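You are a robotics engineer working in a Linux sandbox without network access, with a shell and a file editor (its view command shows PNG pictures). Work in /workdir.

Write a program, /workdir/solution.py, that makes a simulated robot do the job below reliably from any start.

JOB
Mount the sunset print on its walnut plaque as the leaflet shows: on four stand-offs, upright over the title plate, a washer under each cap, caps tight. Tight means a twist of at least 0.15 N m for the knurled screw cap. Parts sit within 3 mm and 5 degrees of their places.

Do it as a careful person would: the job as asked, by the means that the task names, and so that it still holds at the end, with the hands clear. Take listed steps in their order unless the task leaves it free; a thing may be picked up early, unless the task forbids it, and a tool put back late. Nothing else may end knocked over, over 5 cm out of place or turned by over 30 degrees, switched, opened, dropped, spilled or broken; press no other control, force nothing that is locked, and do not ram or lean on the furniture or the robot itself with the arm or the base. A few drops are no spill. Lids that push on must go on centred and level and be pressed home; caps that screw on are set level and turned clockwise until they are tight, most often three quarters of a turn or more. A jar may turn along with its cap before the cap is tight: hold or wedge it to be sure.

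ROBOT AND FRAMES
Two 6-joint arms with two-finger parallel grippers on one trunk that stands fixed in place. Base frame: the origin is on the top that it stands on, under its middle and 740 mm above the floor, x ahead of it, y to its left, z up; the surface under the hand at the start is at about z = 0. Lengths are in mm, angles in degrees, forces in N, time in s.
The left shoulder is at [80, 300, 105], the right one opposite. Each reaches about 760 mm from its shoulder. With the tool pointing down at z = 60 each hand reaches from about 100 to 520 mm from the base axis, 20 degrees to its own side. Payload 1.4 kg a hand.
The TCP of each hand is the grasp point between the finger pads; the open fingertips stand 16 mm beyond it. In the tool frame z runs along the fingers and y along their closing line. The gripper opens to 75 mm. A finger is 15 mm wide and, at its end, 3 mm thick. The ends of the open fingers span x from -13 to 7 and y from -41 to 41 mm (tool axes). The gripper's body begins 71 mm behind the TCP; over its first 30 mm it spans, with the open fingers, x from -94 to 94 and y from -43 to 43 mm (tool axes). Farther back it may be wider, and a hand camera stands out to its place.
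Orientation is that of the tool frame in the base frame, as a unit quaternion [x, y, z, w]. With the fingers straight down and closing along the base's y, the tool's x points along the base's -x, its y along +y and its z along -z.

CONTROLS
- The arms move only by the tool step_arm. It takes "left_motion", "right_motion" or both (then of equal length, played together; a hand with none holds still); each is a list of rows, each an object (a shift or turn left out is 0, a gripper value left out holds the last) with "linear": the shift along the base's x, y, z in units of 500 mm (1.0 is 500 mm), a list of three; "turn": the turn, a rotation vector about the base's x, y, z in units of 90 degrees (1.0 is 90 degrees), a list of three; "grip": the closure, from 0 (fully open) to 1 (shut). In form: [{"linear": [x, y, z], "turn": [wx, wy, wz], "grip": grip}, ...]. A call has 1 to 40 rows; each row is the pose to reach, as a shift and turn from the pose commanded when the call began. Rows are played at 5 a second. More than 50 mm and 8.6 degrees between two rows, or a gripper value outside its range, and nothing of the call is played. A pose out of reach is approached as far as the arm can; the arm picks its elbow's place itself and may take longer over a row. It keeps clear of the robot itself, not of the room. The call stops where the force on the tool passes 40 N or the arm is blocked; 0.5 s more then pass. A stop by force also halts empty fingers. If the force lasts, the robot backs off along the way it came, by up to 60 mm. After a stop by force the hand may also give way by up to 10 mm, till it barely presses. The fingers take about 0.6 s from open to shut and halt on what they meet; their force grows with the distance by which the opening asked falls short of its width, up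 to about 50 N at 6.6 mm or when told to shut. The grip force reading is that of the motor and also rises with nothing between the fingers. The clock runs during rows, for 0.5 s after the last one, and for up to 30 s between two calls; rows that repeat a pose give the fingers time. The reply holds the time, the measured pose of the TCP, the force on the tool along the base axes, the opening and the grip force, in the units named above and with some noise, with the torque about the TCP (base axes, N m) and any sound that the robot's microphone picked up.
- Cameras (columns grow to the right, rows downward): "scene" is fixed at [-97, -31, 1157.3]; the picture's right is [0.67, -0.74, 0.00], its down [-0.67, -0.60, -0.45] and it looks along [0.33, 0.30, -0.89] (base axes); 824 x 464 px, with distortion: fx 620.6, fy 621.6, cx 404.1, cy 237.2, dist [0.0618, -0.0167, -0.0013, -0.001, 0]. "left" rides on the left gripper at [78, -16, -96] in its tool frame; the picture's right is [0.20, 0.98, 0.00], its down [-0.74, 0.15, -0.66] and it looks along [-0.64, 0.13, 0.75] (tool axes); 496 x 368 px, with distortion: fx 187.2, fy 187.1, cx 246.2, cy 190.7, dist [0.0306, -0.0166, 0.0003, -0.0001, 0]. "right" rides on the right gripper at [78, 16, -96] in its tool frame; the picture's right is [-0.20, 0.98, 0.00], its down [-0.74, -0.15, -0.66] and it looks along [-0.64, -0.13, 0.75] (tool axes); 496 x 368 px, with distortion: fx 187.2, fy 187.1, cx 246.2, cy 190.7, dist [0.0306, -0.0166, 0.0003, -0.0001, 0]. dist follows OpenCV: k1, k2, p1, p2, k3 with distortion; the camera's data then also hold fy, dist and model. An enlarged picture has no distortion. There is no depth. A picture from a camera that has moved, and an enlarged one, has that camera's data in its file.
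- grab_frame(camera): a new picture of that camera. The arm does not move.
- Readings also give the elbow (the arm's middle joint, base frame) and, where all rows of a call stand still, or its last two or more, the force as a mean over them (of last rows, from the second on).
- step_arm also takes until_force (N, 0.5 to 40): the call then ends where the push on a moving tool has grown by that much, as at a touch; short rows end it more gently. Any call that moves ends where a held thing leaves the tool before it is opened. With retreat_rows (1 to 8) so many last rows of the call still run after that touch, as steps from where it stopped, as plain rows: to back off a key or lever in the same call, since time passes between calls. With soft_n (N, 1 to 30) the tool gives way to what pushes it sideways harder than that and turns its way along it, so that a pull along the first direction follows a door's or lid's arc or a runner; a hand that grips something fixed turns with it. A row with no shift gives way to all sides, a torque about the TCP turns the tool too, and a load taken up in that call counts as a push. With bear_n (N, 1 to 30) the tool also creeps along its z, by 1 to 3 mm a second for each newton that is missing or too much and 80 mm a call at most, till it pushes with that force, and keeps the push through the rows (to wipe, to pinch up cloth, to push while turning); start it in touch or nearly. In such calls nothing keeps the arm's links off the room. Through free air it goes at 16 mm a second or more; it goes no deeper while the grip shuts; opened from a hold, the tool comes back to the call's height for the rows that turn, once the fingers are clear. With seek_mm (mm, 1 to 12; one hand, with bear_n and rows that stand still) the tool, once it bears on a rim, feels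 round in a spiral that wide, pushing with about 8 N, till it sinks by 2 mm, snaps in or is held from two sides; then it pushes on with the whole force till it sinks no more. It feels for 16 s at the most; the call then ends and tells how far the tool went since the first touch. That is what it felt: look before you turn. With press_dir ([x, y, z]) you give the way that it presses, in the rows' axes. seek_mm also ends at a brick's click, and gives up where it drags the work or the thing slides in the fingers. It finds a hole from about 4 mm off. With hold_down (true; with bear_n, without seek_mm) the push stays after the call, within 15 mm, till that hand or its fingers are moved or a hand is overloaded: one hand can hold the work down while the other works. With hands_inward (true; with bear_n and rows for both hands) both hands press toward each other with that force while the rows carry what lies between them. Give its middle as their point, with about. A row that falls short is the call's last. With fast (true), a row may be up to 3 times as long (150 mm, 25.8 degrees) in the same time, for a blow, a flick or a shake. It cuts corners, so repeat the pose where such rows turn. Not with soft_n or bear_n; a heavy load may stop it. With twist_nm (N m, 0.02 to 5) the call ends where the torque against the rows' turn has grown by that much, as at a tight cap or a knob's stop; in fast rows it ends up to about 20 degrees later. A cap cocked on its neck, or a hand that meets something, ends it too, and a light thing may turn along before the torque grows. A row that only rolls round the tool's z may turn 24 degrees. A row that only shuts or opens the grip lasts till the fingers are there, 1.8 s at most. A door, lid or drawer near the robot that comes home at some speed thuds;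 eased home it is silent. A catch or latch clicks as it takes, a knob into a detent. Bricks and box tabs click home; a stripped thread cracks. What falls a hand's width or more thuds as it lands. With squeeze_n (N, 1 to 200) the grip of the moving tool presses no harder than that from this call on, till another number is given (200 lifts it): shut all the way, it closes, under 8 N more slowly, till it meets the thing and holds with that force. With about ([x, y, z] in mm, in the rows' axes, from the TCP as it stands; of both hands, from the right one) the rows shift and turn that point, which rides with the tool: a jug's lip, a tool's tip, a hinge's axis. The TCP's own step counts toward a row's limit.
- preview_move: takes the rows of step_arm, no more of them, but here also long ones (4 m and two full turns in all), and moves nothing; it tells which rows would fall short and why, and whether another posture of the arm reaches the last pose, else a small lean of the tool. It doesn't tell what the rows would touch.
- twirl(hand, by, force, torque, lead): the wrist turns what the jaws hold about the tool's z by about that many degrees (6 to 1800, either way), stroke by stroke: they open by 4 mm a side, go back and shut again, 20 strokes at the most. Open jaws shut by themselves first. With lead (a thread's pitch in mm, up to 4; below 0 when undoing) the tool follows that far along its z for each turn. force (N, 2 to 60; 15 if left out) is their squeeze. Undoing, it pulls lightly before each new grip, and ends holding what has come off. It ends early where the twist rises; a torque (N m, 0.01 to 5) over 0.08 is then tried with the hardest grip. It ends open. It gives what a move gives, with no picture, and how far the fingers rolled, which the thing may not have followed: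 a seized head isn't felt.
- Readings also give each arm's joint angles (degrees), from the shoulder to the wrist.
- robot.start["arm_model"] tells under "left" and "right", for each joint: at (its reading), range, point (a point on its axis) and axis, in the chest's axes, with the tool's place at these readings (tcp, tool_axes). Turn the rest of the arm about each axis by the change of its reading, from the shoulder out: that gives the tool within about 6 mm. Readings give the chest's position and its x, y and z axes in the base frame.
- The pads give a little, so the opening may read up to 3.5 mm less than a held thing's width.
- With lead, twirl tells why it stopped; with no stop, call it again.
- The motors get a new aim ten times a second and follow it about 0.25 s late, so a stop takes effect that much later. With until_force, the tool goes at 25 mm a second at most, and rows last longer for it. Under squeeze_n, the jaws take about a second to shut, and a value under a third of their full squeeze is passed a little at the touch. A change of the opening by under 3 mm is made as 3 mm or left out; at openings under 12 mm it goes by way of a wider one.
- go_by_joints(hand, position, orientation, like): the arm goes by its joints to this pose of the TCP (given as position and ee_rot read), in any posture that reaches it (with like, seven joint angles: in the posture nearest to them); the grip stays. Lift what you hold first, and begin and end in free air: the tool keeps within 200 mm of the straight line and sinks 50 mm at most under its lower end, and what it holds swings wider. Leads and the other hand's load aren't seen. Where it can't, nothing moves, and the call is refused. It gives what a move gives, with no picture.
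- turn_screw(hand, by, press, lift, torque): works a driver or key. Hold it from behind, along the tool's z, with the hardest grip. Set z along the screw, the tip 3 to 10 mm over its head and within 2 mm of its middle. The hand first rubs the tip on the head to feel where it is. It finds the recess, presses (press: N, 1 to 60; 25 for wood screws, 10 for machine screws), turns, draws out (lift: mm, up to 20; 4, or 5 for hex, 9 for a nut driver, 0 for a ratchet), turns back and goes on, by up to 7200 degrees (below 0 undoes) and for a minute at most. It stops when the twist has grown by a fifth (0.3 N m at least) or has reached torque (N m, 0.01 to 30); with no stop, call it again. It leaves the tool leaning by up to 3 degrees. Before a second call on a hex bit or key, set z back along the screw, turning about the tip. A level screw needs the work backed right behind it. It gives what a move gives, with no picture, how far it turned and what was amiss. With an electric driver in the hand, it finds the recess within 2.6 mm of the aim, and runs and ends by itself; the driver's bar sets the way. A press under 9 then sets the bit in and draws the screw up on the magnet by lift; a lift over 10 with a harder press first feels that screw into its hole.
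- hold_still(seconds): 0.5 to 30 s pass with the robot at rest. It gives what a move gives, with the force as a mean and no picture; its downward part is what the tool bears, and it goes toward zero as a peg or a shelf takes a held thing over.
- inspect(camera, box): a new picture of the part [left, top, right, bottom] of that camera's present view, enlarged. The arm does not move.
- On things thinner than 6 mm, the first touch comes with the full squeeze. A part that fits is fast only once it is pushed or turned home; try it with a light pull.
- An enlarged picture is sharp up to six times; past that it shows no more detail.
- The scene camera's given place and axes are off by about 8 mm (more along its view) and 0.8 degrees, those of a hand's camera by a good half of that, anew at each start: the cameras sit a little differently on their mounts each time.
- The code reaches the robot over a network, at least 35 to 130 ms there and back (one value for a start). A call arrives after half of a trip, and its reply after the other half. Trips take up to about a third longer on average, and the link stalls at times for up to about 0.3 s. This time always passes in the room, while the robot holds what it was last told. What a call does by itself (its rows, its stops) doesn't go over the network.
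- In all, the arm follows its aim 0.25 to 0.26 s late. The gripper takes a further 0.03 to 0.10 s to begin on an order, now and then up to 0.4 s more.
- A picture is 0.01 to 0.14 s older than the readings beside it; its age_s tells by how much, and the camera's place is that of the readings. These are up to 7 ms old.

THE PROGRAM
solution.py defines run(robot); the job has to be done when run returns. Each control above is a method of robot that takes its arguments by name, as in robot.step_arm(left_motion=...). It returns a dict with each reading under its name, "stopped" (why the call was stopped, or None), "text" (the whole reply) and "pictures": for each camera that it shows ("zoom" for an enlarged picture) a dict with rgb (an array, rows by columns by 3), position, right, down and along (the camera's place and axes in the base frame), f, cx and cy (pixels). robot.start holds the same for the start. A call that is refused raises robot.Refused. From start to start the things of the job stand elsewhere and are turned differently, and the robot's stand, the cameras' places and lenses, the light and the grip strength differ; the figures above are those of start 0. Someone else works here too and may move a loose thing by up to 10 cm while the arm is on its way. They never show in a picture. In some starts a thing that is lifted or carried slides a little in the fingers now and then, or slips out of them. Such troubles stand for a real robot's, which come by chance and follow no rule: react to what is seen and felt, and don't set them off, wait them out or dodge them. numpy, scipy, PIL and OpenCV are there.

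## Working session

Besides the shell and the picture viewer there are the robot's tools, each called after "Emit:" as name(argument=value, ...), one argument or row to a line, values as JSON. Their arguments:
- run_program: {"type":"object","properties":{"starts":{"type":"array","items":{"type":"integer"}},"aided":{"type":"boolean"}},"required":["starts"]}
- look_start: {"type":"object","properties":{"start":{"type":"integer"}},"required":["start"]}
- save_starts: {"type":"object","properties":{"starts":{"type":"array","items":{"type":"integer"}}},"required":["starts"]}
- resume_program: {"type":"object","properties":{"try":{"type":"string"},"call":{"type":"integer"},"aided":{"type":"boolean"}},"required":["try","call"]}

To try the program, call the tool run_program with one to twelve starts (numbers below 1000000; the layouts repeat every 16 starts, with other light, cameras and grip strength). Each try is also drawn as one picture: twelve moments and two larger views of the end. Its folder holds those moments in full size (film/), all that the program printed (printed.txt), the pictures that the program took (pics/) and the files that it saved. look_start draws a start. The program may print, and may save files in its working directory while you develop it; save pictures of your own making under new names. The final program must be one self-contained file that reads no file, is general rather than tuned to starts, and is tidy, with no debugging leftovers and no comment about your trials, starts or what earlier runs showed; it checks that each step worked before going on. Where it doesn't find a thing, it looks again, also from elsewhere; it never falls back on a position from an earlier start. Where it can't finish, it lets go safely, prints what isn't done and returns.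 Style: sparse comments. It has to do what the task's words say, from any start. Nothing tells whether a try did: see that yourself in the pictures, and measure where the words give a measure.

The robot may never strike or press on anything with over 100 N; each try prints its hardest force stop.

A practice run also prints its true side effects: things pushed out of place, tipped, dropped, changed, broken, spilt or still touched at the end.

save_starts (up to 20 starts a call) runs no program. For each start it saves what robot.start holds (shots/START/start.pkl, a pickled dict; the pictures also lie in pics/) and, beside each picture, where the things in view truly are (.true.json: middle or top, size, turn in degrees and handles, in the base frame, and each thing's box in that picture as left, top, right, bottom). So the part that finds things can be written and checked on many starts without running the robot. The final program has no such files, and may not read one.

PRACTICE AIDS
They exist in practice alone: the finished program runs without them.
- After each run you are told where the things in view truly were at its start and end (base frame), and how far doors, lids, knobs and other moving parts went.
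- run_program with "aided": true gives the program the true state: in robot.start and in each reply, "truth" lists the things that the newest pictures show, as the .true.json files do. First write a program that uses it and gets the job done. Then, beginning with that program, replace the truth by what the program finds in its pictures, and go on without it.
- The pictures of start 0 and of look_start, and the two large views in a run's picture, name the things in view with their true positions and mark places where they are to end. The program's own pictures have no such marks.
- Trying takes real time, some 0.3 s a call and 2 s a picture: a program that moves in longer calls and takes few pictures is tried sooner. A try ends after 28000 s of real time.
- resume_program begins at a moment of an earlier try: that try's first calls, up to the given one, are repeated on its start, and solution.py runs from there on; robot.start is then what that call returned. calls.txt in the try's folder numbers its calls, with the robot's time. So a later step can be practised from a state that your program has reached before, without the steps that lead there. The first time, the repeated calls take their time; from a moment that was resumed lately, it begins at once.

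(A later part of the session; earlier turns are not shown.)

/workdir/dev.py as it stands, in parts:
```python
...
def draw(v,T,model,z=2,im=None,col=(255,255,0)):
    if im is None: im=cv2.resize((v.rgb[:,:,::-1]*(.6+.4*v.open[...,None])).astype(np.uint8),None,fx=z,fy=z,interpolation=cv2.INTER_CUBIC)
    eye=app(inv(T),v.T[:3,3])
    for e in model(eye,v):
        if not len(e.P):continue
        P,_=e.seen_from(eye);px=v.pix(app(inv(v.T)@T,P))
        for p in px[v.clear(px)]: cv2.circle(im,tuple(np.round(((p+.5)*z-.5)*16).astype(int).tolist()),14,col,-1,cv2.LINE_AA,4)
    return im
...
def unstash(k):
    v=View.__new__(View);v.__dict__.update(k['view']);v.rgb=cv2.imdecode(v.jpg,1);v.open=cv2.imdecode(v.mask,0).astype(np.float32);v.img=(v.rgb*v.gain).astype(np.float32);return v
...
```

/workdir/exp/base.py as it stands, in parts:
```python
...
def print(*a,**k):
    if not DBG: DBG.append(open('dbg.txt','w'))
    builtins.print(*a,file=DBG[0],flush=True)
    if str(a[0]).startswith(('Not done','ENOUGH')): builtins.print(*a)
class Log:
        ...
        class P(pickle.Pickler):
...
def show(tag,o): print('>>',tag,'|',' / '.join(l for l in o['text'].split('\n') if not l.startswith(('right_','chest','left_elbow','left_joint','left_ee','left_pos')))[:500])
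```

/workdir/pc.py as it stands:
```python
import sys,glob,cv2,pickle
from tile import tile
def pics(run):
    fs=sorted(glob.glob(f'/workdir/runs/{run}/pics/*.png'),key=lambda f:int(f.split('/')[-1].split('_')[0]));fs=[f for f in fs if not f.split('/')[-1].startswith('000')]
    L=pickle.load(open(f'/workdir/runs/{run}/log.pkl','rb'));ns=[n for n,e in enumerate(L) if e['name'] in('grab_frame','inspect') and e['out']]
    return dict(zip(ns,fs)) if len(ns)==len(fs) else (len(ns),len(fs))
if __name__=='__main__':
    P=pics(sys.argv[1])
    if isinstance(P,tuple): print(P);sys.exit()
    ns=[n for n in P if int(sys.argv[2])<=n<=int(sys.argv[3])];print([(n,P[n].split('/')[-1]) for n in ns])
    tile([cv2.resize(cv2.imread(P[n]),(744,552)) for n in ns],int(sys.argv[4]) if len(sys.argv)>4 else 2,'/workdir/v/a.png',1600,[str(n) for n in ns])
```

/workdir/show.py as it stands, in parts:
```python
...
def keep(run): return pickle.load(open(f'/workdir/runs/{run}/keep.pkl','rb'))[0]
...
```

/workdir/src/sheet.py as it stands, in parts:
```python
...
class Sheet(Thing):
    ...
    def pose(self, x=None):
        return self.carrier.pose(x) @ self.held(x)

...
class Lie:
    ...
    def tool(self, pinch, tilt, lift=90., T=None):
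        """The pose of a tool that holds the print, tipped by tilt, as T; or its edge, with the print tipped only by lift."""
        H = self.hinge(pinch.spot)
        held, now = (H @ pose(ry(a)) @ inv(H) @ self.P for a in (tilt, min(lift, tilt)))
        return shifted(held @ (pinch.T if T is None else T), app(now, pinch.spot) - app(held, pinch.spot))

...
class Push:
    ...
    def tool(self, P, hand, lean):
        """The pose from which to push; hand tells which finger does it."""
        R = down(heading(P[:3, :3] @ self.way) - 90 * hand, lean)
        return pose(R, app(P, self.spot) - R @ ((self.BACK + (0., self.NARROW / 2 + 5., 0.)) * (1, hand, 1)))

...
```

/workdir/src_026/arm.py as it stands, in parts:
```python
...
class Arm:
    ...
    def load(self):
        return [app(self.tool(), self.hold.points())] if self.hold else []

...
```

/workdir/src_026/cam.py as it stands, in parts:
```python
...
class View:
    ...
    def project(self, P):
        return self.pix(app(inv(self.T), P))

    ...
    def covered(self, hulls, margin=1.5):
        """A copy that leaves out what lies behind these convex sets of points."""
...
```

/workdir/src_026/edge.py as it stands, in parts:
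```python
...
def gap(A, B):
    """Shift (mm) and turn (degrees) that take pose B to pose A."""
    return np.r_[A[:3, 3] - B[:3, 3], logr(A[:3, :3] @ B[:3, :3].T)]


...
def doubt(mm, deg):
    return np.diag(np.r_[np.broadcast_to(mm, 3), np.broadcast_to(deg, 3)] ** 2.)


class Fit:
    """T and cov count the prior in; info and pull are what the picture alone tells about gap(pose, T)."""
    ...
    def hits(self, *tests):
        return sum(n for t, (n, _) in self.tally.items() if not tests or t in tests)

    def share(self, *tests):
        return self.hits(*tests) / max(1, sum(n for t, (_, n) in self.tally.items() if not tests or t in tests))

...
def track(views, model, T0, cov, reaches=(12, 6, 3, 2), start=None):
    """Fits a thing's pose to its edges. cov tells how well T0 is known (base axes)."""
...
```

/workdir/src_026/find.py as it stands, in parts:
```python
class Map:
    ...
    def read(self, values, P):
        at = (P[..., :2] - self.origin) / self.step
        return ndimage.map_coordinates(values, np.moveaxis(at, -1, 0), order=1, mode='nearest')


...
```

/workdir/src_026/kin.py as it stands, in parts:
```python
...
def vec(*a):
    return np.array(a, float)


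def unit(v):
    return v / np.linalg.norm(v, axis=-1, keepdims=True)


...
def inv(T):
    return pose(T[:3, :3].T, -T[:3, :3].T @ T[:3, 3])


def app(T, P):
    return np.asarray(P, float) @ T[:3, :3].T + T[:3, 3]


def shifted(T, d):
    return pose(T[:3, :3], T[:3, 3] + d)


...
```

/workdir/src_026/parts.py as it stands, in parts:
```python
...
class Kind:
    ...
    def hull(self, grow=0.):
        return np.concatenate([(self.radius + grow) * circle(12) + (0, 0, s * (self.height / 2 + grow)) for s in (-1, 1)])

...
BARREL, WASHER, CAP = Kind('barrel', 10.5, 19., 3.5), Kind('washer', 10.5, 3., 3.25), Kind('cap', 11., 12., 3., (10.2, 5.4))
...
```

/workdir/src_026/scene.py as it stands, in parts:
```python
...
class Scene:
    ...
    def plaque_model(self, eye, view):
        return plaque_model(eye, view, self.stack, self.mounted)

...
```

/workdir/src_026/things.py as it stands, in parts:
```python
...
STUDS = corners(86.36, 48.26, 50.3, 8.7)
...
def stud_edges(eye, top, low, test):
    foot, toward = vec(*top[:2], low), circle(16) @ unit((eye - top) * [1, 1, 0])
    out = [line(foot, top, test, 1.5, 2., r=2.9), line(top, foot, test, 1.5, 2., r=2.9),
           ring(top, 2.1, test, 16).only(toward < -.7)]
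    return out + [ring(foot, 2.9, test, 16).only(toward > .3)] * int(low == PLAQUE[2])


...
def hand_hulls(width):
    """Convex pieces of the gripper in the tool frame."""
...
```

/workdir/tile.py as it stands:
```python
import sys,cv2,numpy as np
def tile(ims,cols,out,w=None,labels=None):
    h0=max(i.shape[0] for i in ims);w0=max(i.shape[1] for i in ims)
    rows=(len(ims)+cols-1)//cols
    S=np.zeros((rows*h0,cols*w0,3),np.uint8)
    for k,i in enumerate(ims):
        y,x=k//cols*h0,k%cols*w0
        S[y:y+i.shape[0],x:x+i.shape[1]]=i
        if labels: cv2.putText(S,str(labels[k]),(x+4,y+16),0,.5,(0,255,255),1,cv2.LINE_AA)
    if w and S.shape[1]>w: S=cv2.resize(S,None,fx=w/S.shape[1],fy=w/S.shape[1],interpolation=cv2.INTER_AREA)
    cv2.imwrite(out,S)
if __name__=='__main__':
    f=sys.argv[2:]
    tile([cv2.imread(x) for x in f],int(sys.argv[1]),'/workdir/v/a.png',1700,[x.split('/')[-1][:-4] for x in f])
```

View /workdir/v/a.png

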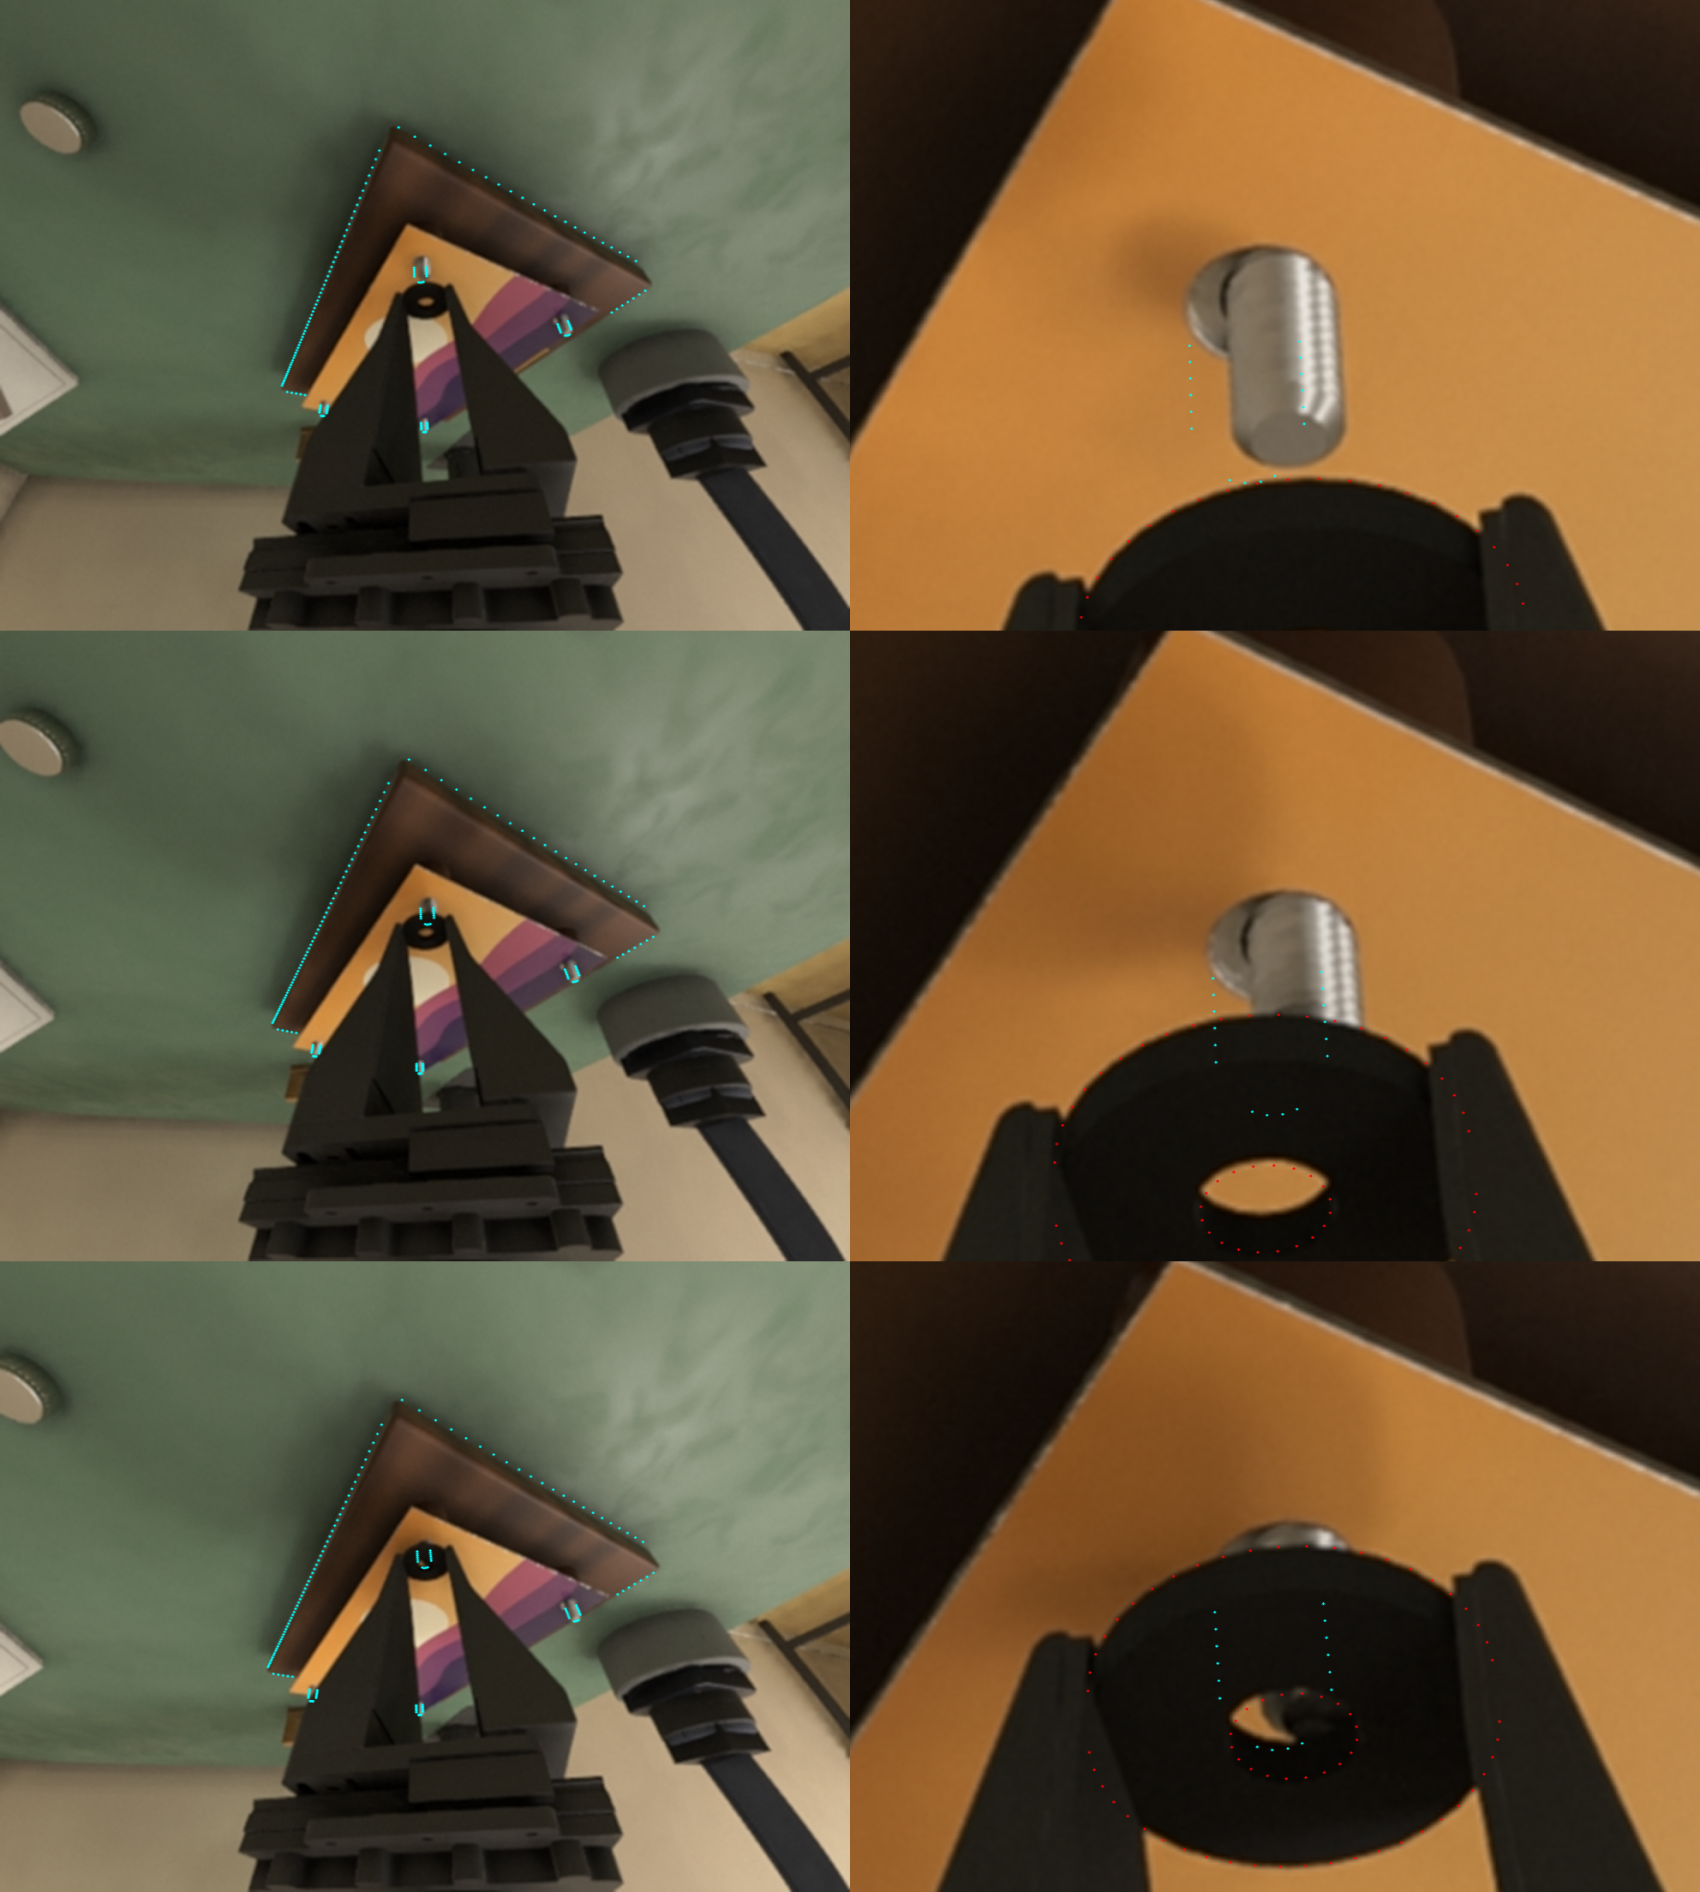

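```bash
cd /workdir && cat > t9.py <<'E'
import re,glob,sys,collections
tot=collections.defaultdict(list)
for f in sorted(glob.glob(f'runs/{sys.argv[1]}_start*/dbg.txt')):
    kind=None;out=[];cur=None
    for l in open(f):
        if l.startswith('pick'): kind=l.split()[1]
        if l.startswith('seat'): cur=[kind[0]];out.append(cur)
        if l.startswith('  dip') and cur: cur.append(l.split()[1])
    print(f.split('/')[1][4:],' '.join(c[0]+':'+','.join(c[1:]) for c in out)[:330])
E
python3 t9.py 026; python3 t9.py 024
```

```text
start64 b:6.1 b:6.8 b:6.0 b:4.9 w:4.5 w:4.9 w:4.6 w:5.5 c:3.6 c:3.9 c:4.2 c:2.0,2.1,1.6,1.4,5.0
start65 b:5.1 b:6.4 b:4.7 b:4.3 w:5.9 w:5.7 w:5.7 w:6.7 c:4.3 c:5.2 c:4.3 c:3.7
start67 b:6.1 b:6.3 b:4.3 b:7.7 w:6.2 w:6.4 w:7.6 w:6.5 c:3.4 c:4.1
start68 b:5.8 b:6.1 b:5.0 b:5.5 w:2.0,2.4,2.3,2.5,2.3,2.6,2.5 w:2.3,2.3,2.4,2.6,2.6,2.5,2.6,2.6 w:2.7,2.5,2.8,2.9,5.1,3.0,2.9 w:3.4,3.1,6.1 w:3.2,7.9 w:5.0 w:7.9 c:1.6,1.2,4.8 c:2.2,1.4,5.4 c:2.4,1.5,5.7 c:1.2,0.9,1.3,1.3,1.6,1.4,1.3,1.0 c:1.4,1.2,1.3,1.0,1.2,1.1,1.1,0.9 c:1.0,1.1,0.8,1.1,0.8,1.0 c:1.2,2.1,2.0,1.9,1.7,1.8,1.5,1.8 c:2.2,
start69 b:4.5 b:5.2 b:5.2 b:5.5 w:5.5 w:4.5 w:5.5 w:1.8,4.8 c:1.1,0.8,4.7 c:4.9 c:4.3 c:1.6,1.4,4.2
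start70 b:6.2 b:5.4 b:6.7 b:7.1 w:6.0 w:3.9 w:5.8 w:1.4
start72 b:7.4 b:6.2 b:5.8 b:4.1 w:4.2 w:5.3 w:-0.0,5.8 w:4.2 c:3.6 c:5.5 c:2.9,2.2,5.7 c:2.3,5.1
start73 b:6.8 b:5.2 b:5.5 b:6.0 w:5.5 w:6.8 w:5.4 w:6.7 c:4.6 c:2.0 c:3.8 c:4.3
start74 b:5.7 b:5.2 b:6.8 b:5.9 w:6.0 w:5.4 w:6.1 w:6.5 c:3.8 c:1.9,1.9,5.2 c:4.8 c:5.1
start75 b:7.0 b:6.2 b:6.8 b:6.8 w:7.1 w:7.7 w:6.5 w:5.9 c:4.0 c:5.4 c:2.5,2.1 c:2.8 c:3.9 c:1.6,2.0,2.3,1.8,2.3,1.9,4.0
start78 b:5.9 b:5.6 b:7.5 b:3.0,5.8 w:5.2 w:6.3 w:5.5 w:4.1 c:4.0 c:2.1,2.1,5.0 c:4.9
start79 b:7.5 b:7.2 b:4.6 b:4.1 w:5.7 w:5.6 w:3.0,3.5,9.4 w:5.3 c:2.5 c:2.8 c:2.9 c:-2.8,-0.5,-5.4,0.5 c:3.8
start33 b:6.1 b:6.5 b:5.9 b:6.0
start34 b:8.4 b:6.4 b:8.8 b:8.2 w:7.3 w:5.7 w:1.8,5.4 w:6.3 c:3.9 c:4.3 c:0.3,3.9 c:4.8
start35 b:6.5 b:6.5 b:5.6 b:6.0 w:5.0 w:5.7 w:6.0 w:6.4 c:3.8 c: c:4.6 c:1.9,1.4,5.4 c:1.6,1.7,5.4
start37 b:4.6 b:4.6 b:3.9 b:4.0 w:-1.1,4.6 w:4.9 w:5.7 w:6.6 c:3.3 c:3.7 c:5.3 c:1.8,2.1,2.7
start39 b:6.5 b:6.4 b:6.5 b:6.6 w:-1.0,5.2 w:5.8 w:5.9 w:6.0 c:5.0 c:2.2,5.2 c:3.9 c:4.4
start40 b:7.0 b:5.9 b:6.4 b:5.9
start41 b:7.4 b:7.4 b:6.4 b:6.7
start42 b:6.8 b:6.1 b:6.6 b:5.8 w:6.1 w:6.9 w:5.4 w:3.8 c:3.9 c:4.3 c:3.9 c:4.0
start43 b:7.0 b:7.8 b:7.5 b:8.1
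start44 b:7.2 b:7.6 b:5.8 b:6.7
start45 b:5.0 b:7.6 b:5.5 b:6.5 w:6.9 w: w:3.6 w:5.5 w:5.7 c:4.1 c:1.5,2.0,4.6 c:2.1,3.0
start46 b:6.2 b:9.7 b:7.0 b:4.3
```

```bash
cd /workdir && cat > t10.py <<'E'
exec(open('/workdir/show.py').read().split("if __name__")[0])
ims=[];labs=[]
for run in sorted(glob.glob('runs/026_start*')):
    run=run[5:];last=None;out=[]
    for k in keep(run):
        if k['tag']=='examine': last=None
        if k['tag']!='sight' or k['kind']=='barrel' or last==k['k']: continue
        last=k['k'];v=unstash(k);top=STUDS[k['k']];low=k['stack'][k['k']]
        model=lambda e,w:stud_edges(e,vec(0,0,0),low-top[2],proud_edge)
        T=k['plaque']@pose(p=top);los=unit(T[:3,3]-v.T[:3,3])
        cov=doubt(2.,.01);cov[:3,:3]-=3.99*np.outer(los,los)
        fit=max((track([v],model,T,cov,(8,4,2,2),shifted(T,v.T[:3,:3]@(a,b,0))) for a in(-2,0,2) for b in (-2,0,2)),key=Fit.hits)
        d=v.T[:3,:3].T@(fit.T[:3,3]-T[:3,3]);out.append(f"{k['kind'][0]}{k['call']} {d[0]:.1f},{d[1]:.1f} {fit.hits()}/{fit.hits()/max(.01,fit.share()):.0f}")
        if np.abs(d).max()>.9 or fit.share()<.7:
            c=v.project(T[:3,3]).astype(int)*3;im=draw(v,T,model,3);im=draw(v,fit.T,model,3,im,(0,0,255));ims.append(im[max(0,c[1]-220):c[1]+100,max(0,c[0]-160):c[0]+160]);labs.append(run[-2:]+' '+out[-1])
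    print(run[4:],' | '.join(out))
tile([cv2.resize(i,(320,320)) for i in ims[:30]],6,'/workdir/v/a.png',1800,labs[:30])
E
python3 t10.py
```

```text
start64 w210 0.1,0.6 12/12 | w237 -0.0,-3.1 11/16 | w262 -1.3,-0.0 1/1 | w284 0.7,0.9 5/6 | c320 -0.3,-3.1 5/10 | c413 0.3,-1.7 6/6 | c496 -0.4,-0.9 7/7 | c579 0.9,-3.4 7/12
start65 w226 -0.1,-2.4 11/12 | w247 -0.0,-1.4 12/12 | w273 0.2,-3.5 12/16 | w301 0.6,-1.1 6/8 | c338 -0.8,-0.1 3/4 | c436 0.5,-1.8 6/6 | c525 -0.1,-1.9 7/7 | c609 0.0,0.0 0/0
start67 w281 0.2,-3.0 11/16 | w307 0.6,-2.8 9/16 | w358 0.0,-1.7 10/12 | w393 0.0,-2.0 12/13 | c505 0.8,-1.6 8/8 | c649 0.2,-2.3 7/7
start68 w202 -0.2,-2.9 11/16 | w441 -0.2,-1.6 11/14 | w498 0.0,1.6 7/8 | w558 -0.0,-3.1 13/16 | w608 -1.4,-0.4 6/6 | c646 -0.8,-1.7 8/8 | c757 0.0,-0.2 4/7 | c857 0.0,0.0 0/0 | c995 0.0,0.0 0/0 | c1285 0.1,-2.6 8/8 | c1384 -0.1,-2.6 8/8 | c1434 -0.1,-2.9 8/8 | c1538 -0.0,-1.0 5/5 | c1578 0.0,-0.1 2/3
start69 w225 -0.6,-1.3 7/8 | w261 0.0,-3.5 12/16 | w287 0.1,-1.8 11/12 | w318 0.0,0.1 13/16 | c383 0.3,-1.9 8/8 | c485 -0.2,-3.6 6/12 | c581 0.1,-1.4 9/12 | c674 0.4,-2.4 8/8
start70 w164 0.2,-2.2 12/12 | w185 0.2,-3.2 11/16 | w236 0.2,-3.1 12/12 | w263 0.2,-0.1 12/12
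start72 w236 0.0,0.2 10/12 | w262 0.0,-1.4 12/12 | w290 0.3,-3.6 11/16 | w324 0.1,-2.8 12/16 | c364 -0.7,-1.6 8/8 | c457 -0.2,-2.0 7/7 | c545 0.5,-1.5 6/6 | c646 0.4,-2.3 8/8
start73 w229 0.3,-3.1 11/16 | w256 0.1,-0.0 16/16 | w276 -0.4,-1.9 9/11 | w316 0.0,-1.1 12/16 | c347 -0.5,-3.5 6/12 | c427 0.0,0.0 0/0 | c517 -0.1,-2.8 6/12 | c616 0.1,-0.1 8/12
start74 w222 0.1,-1.6 11/12 | w244 -0.2,-1.0 12/12 | w273 -0.1,-1.8 12/12 | w293 0.0,-2.3 11/16 | c322 -1.0,-0.0 1/1 | c403 0.2,-1.8 7/7 | c512 -0.2,-2.4 8/8 | c594 0.0,-3.4 4/12
start75 w200 0.0,-0.9 10/10 | w221 -0.0,-0.3 10/12 | w258 -2.2,-2.7 11/16 | w287 0.2,-1.5 12/16 | c321 -0.7,-2.0 8/8 | c421 0.0,0.0 0/0 | c497 0.3,-1.9 6/6 | c551 0.4,-1.3 8/8 | c597 0.0,0.0 0/0 | c690 0.2,-1.7 9/12
start78 w222 1.5,-2.2 10/16 | w250 0.1,-2.1 12/12 | w276 0.0,-3.4 13/16 | w302 -0.5,-0.7 8/15 | c345 0.9,-0.1 1/1 | c433 -0.2,-2.3 8/8 | c535 -0.2,-2.4 8/8
start79 w246 -0.2,-2.1 12/13 | w271 -0.3,-0.9 6/6 | w294 -0.2,-1.4 10/12 | w336 0.0,0.0 0/0 | c370 0.0,0.0 0/0 | c458 -0.1,-1.3 8/10 | c553 0.0,0.0 0/0 | c651 0.0,0.0 0/0
```

View /workdir/v/a.png

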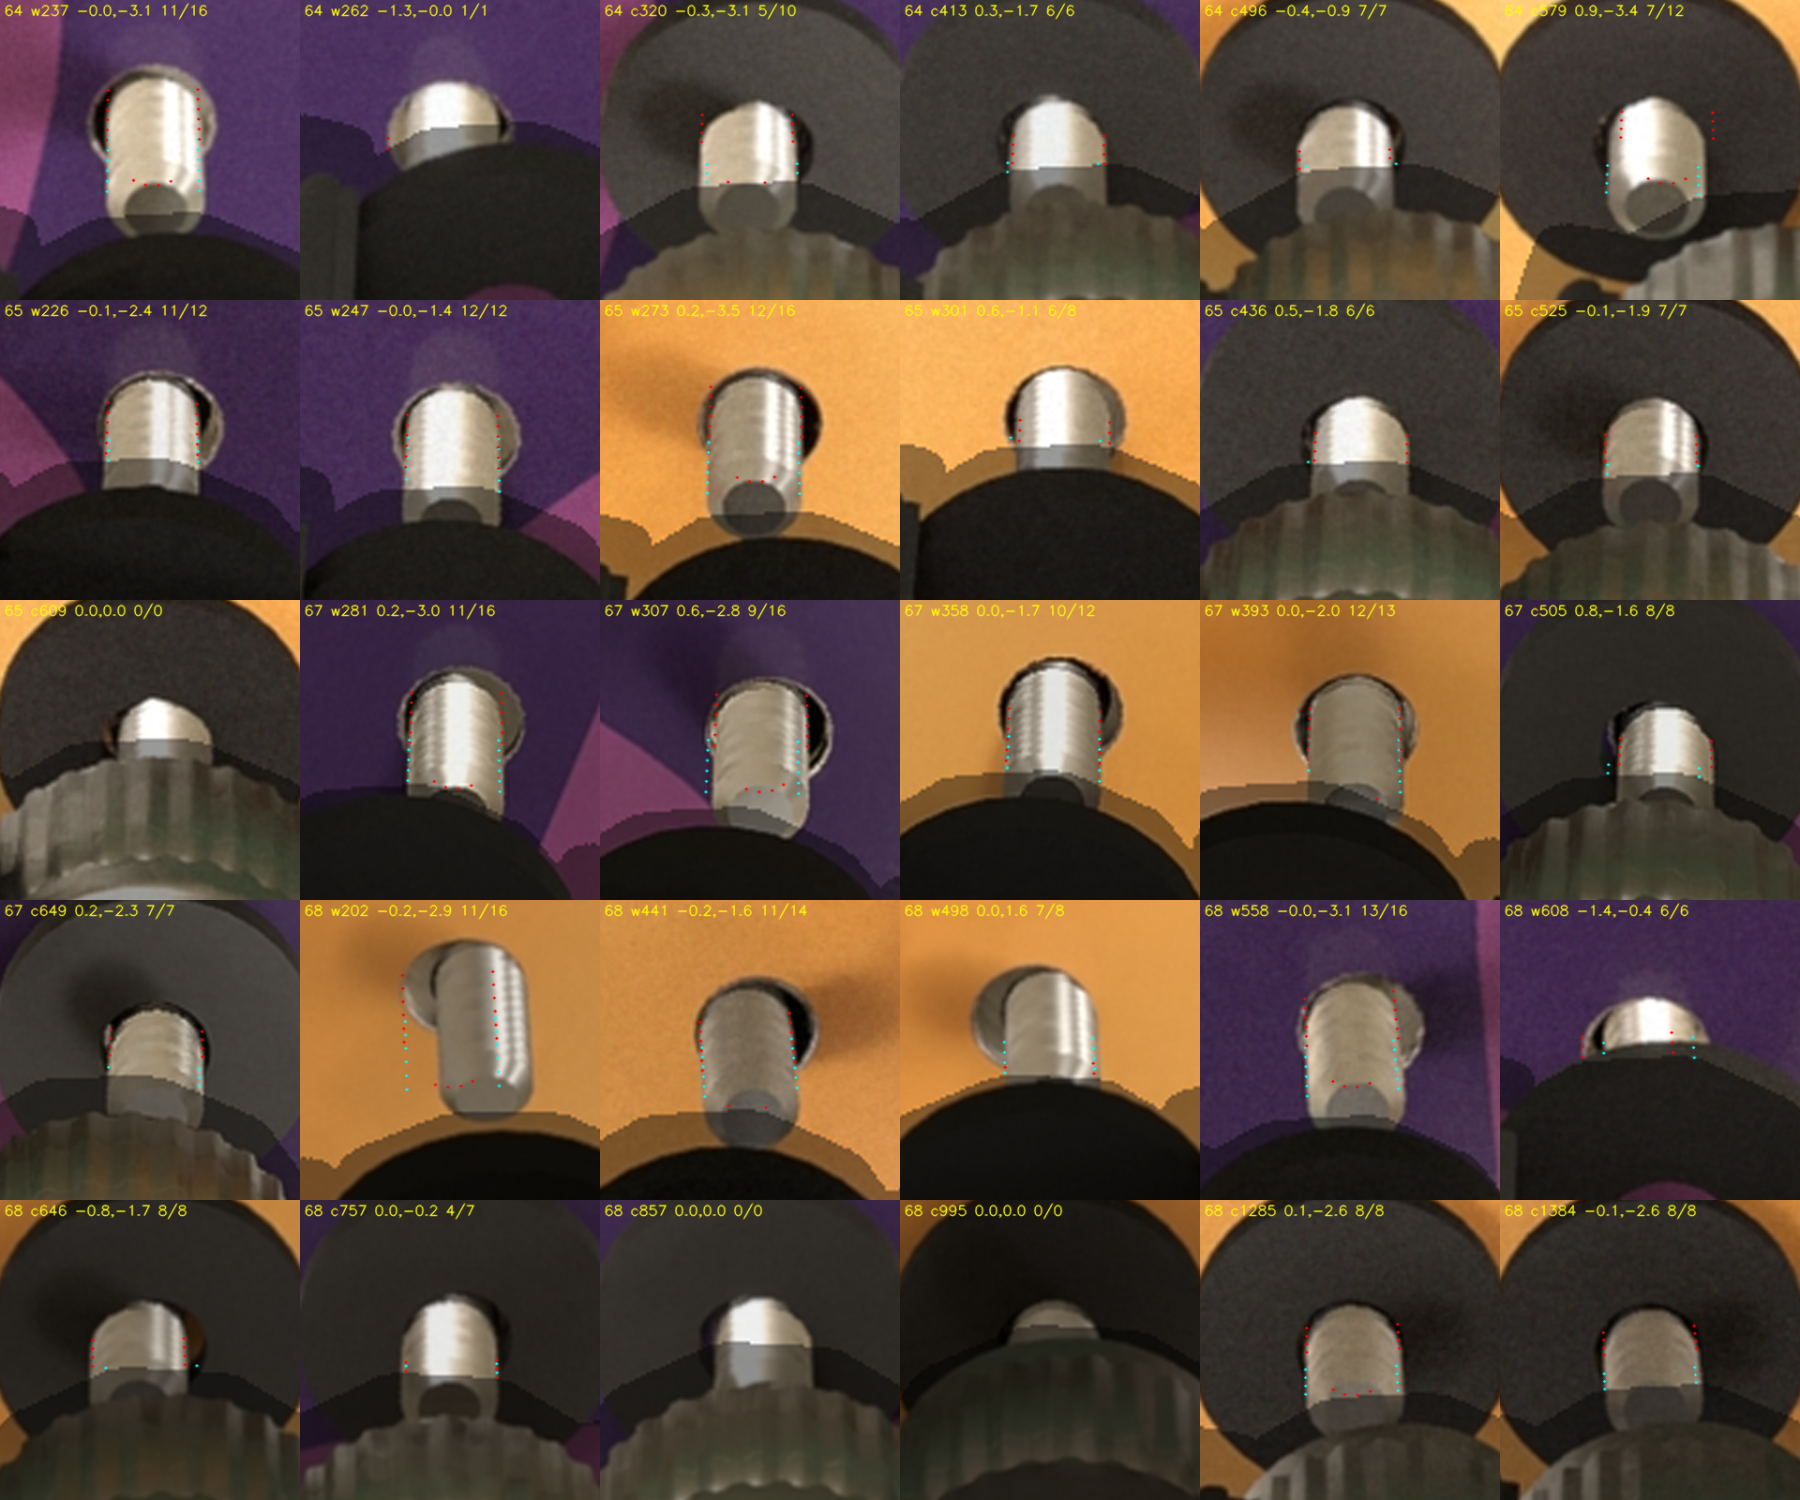

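```bash
cd /workdir && cat > t11.py <<'E'
exec(open('/workdir/show.py').read().split("if __name__")[0])
from pc import pics
run='026_start68';P=pics(run)
for k in keep(run):
    if k['tag']=='sight' and k['call'] in (202,):
        v=unstash(k);w=load(P[k['call']-1]);w.T=v.T;w.width=19.;tool=v.T@inv(k['lens'])
        w=w.covered([app(tool,h) for h in hand_hulls(19.)]+[app(tool@k['H'],WASHER.hull())])
        m=lambda e,w:plaque_model(e,w,k['stack'],k['mounted']);T=k['plaque'];top=app(T,STUDS[k['k']])
        ims=[]
        for sg in ((1.5,.4),(4,1.5)):
          for st in ((0,0,0),(2,-1,0)):
            fit=track([w,v],m,T,doubt(*sg),(5,3,2),shifted(T,v.T[:3,:3]@st))
            print(sg,st,fit.share(),{a.__name__:b.tolist() for a,b in fit.tally.items()},v.T[:3,:3].T@(app(fit.T,STUDS[k['k']])-top),gap(fit.T,T))
        ims=[draw(w,T,m,4)[150:1150,500:1700],draw(w,fit.T,m,4)[150:1150,500:1700]]
        tile(ims,2,'/workdir/v/a.png',1900)
E
python3 t11.py; grep -n "" runs/026_start68/dbg.txt | sed -n '1,6p;82,100p' | cut -c1-220
```

```text
(1.5, 0.4) (0, 0, 0) 0.7857142857142857 {'walnut_edge': [69, 83], 'foot_edge': [20, 22], 'proud_edge': [32, 49]} [-0.04 -0.19 -0.22] [-0.11 -0.38 -0.05 -0.09  0.17  0.05]
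(1.5, 0.4) (2, -1, 0) 0.7727272727272727 {'walnut_edge': [60, 84], 'foot_edge': [22, 22], 'proud_edge': [37, 48]} [ 1.84 -0.33  0.83] [-0.84  0.3  -0.72  0.04 -0.12 -0.58]
(4, 1.5) (0, 0, 0) 0.7922077922077922 {'walnut_edge': [69, 83], 'foot_edge': [20, 22], 'proud_edge': [33, 49]} [-0.06 -0.35 -0.13] [-0.16 -0.35 -0.08 -0.04  0.25  0.06]
(4, 1.5) (2, -1, 0) 0.7806451612903226 {'walnut_edge': [60, 84], 'foot_edge': [22, 22], 'proud_edge': [39, 49]} [ 1.84 -0.51  1.09] [-0.88  0.49 -0.81  0.14 -0.05 -0.62]
1:== Survey call 0 cpu 1 real 0.0
2:  overhead 20.0 [ 222.97   16.97 -100.67] (np.float64(0.98), 463)
3:  overhead 41.0 [254.65 293.91 -63.54] (np.float64(0.98), 158)
4:  overhead 8.0 [ 322.12 -289.61   89.73] (np.float64(0.96), 135)
5:  parts [('c', 484, -101, 1.6), ('c', 423, -80, 2.1), ('b', 453, -142, 1.2), ('w', 264, -211, 2.2), ('b', 194, -180, 2.0), ('c', 339, -407, 1.4), ('b', 448, -326, 0.8), ('c', 542, -374, 0.7), ('w', 264, -368, 1.4), ('w
6:== Hardware call 21 cpu 8 real 0.9
82:== Mounting call 153 cpu 25 real 5.2
83:print plan ('r', 2, 0, 0, 1) 5.7
84:  print seen [(np.float64(0.94), 189), (np.float64(0.78), 113)] [-1.27 -0.06  0.    0.    0.    0.04]
85:  off [-0.74  1.24 -0.49]
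86:  off [-0.33  0.79  1.76]
87:  shut 0.4 51/39 [ 0.28 -1.08 -1.5   1.72 -1.07 -0.47] [ 0.5  0.2 -1.5]
88:  onward 4.0 6.1 4.0 None
89:  regard left 4.5 [-134.  139.  203.]
90:    plaque (np.float64(0.9), 56) [ 0.08 -0.11  0.    0.    0.    0.06]
91:      sheet 0.96 165 [-1.62  8.07 -5.48 -0.86  0.4   0.31]
92:    sheet True [-8.17 -2.53 -0.12 -0.15 -0.81  0.34]
93:    plaque (np.float64(0.74), 230) [ 0.39  0.55  0.    0.    0.   -0.2 ]
94:  lay tilt 18.0 [ 0.56  0.35  0.    0.    0.   -0.14]
95:  regard right 1.5 [ 46. -40. 253.]
96:    plaque (np.float64(1.0), 161) [ 0.06 -0.01  0.    0.    0.    0.1 ]
97:      sheet 0.89 161 [  1.24  -0.03 -11.31   0.03   0.16   0.17]
98:  holes [[-0.0, 1.0, -11.1], [-0.0, 1.5, -11.0], [-0.3, 1.5, -11.3], [-0.3, 1.0, -11.3]]
99:  holes [[0.0, 0.6, -11.3], [0.0, 1.0, -11.3], [-0.3, 1.0, -11.3], [-0.3, 0.6, -11.3]] [1. 1. 1. 1.]
100:== Hardware call 186 cpu 34 real 6.9
```

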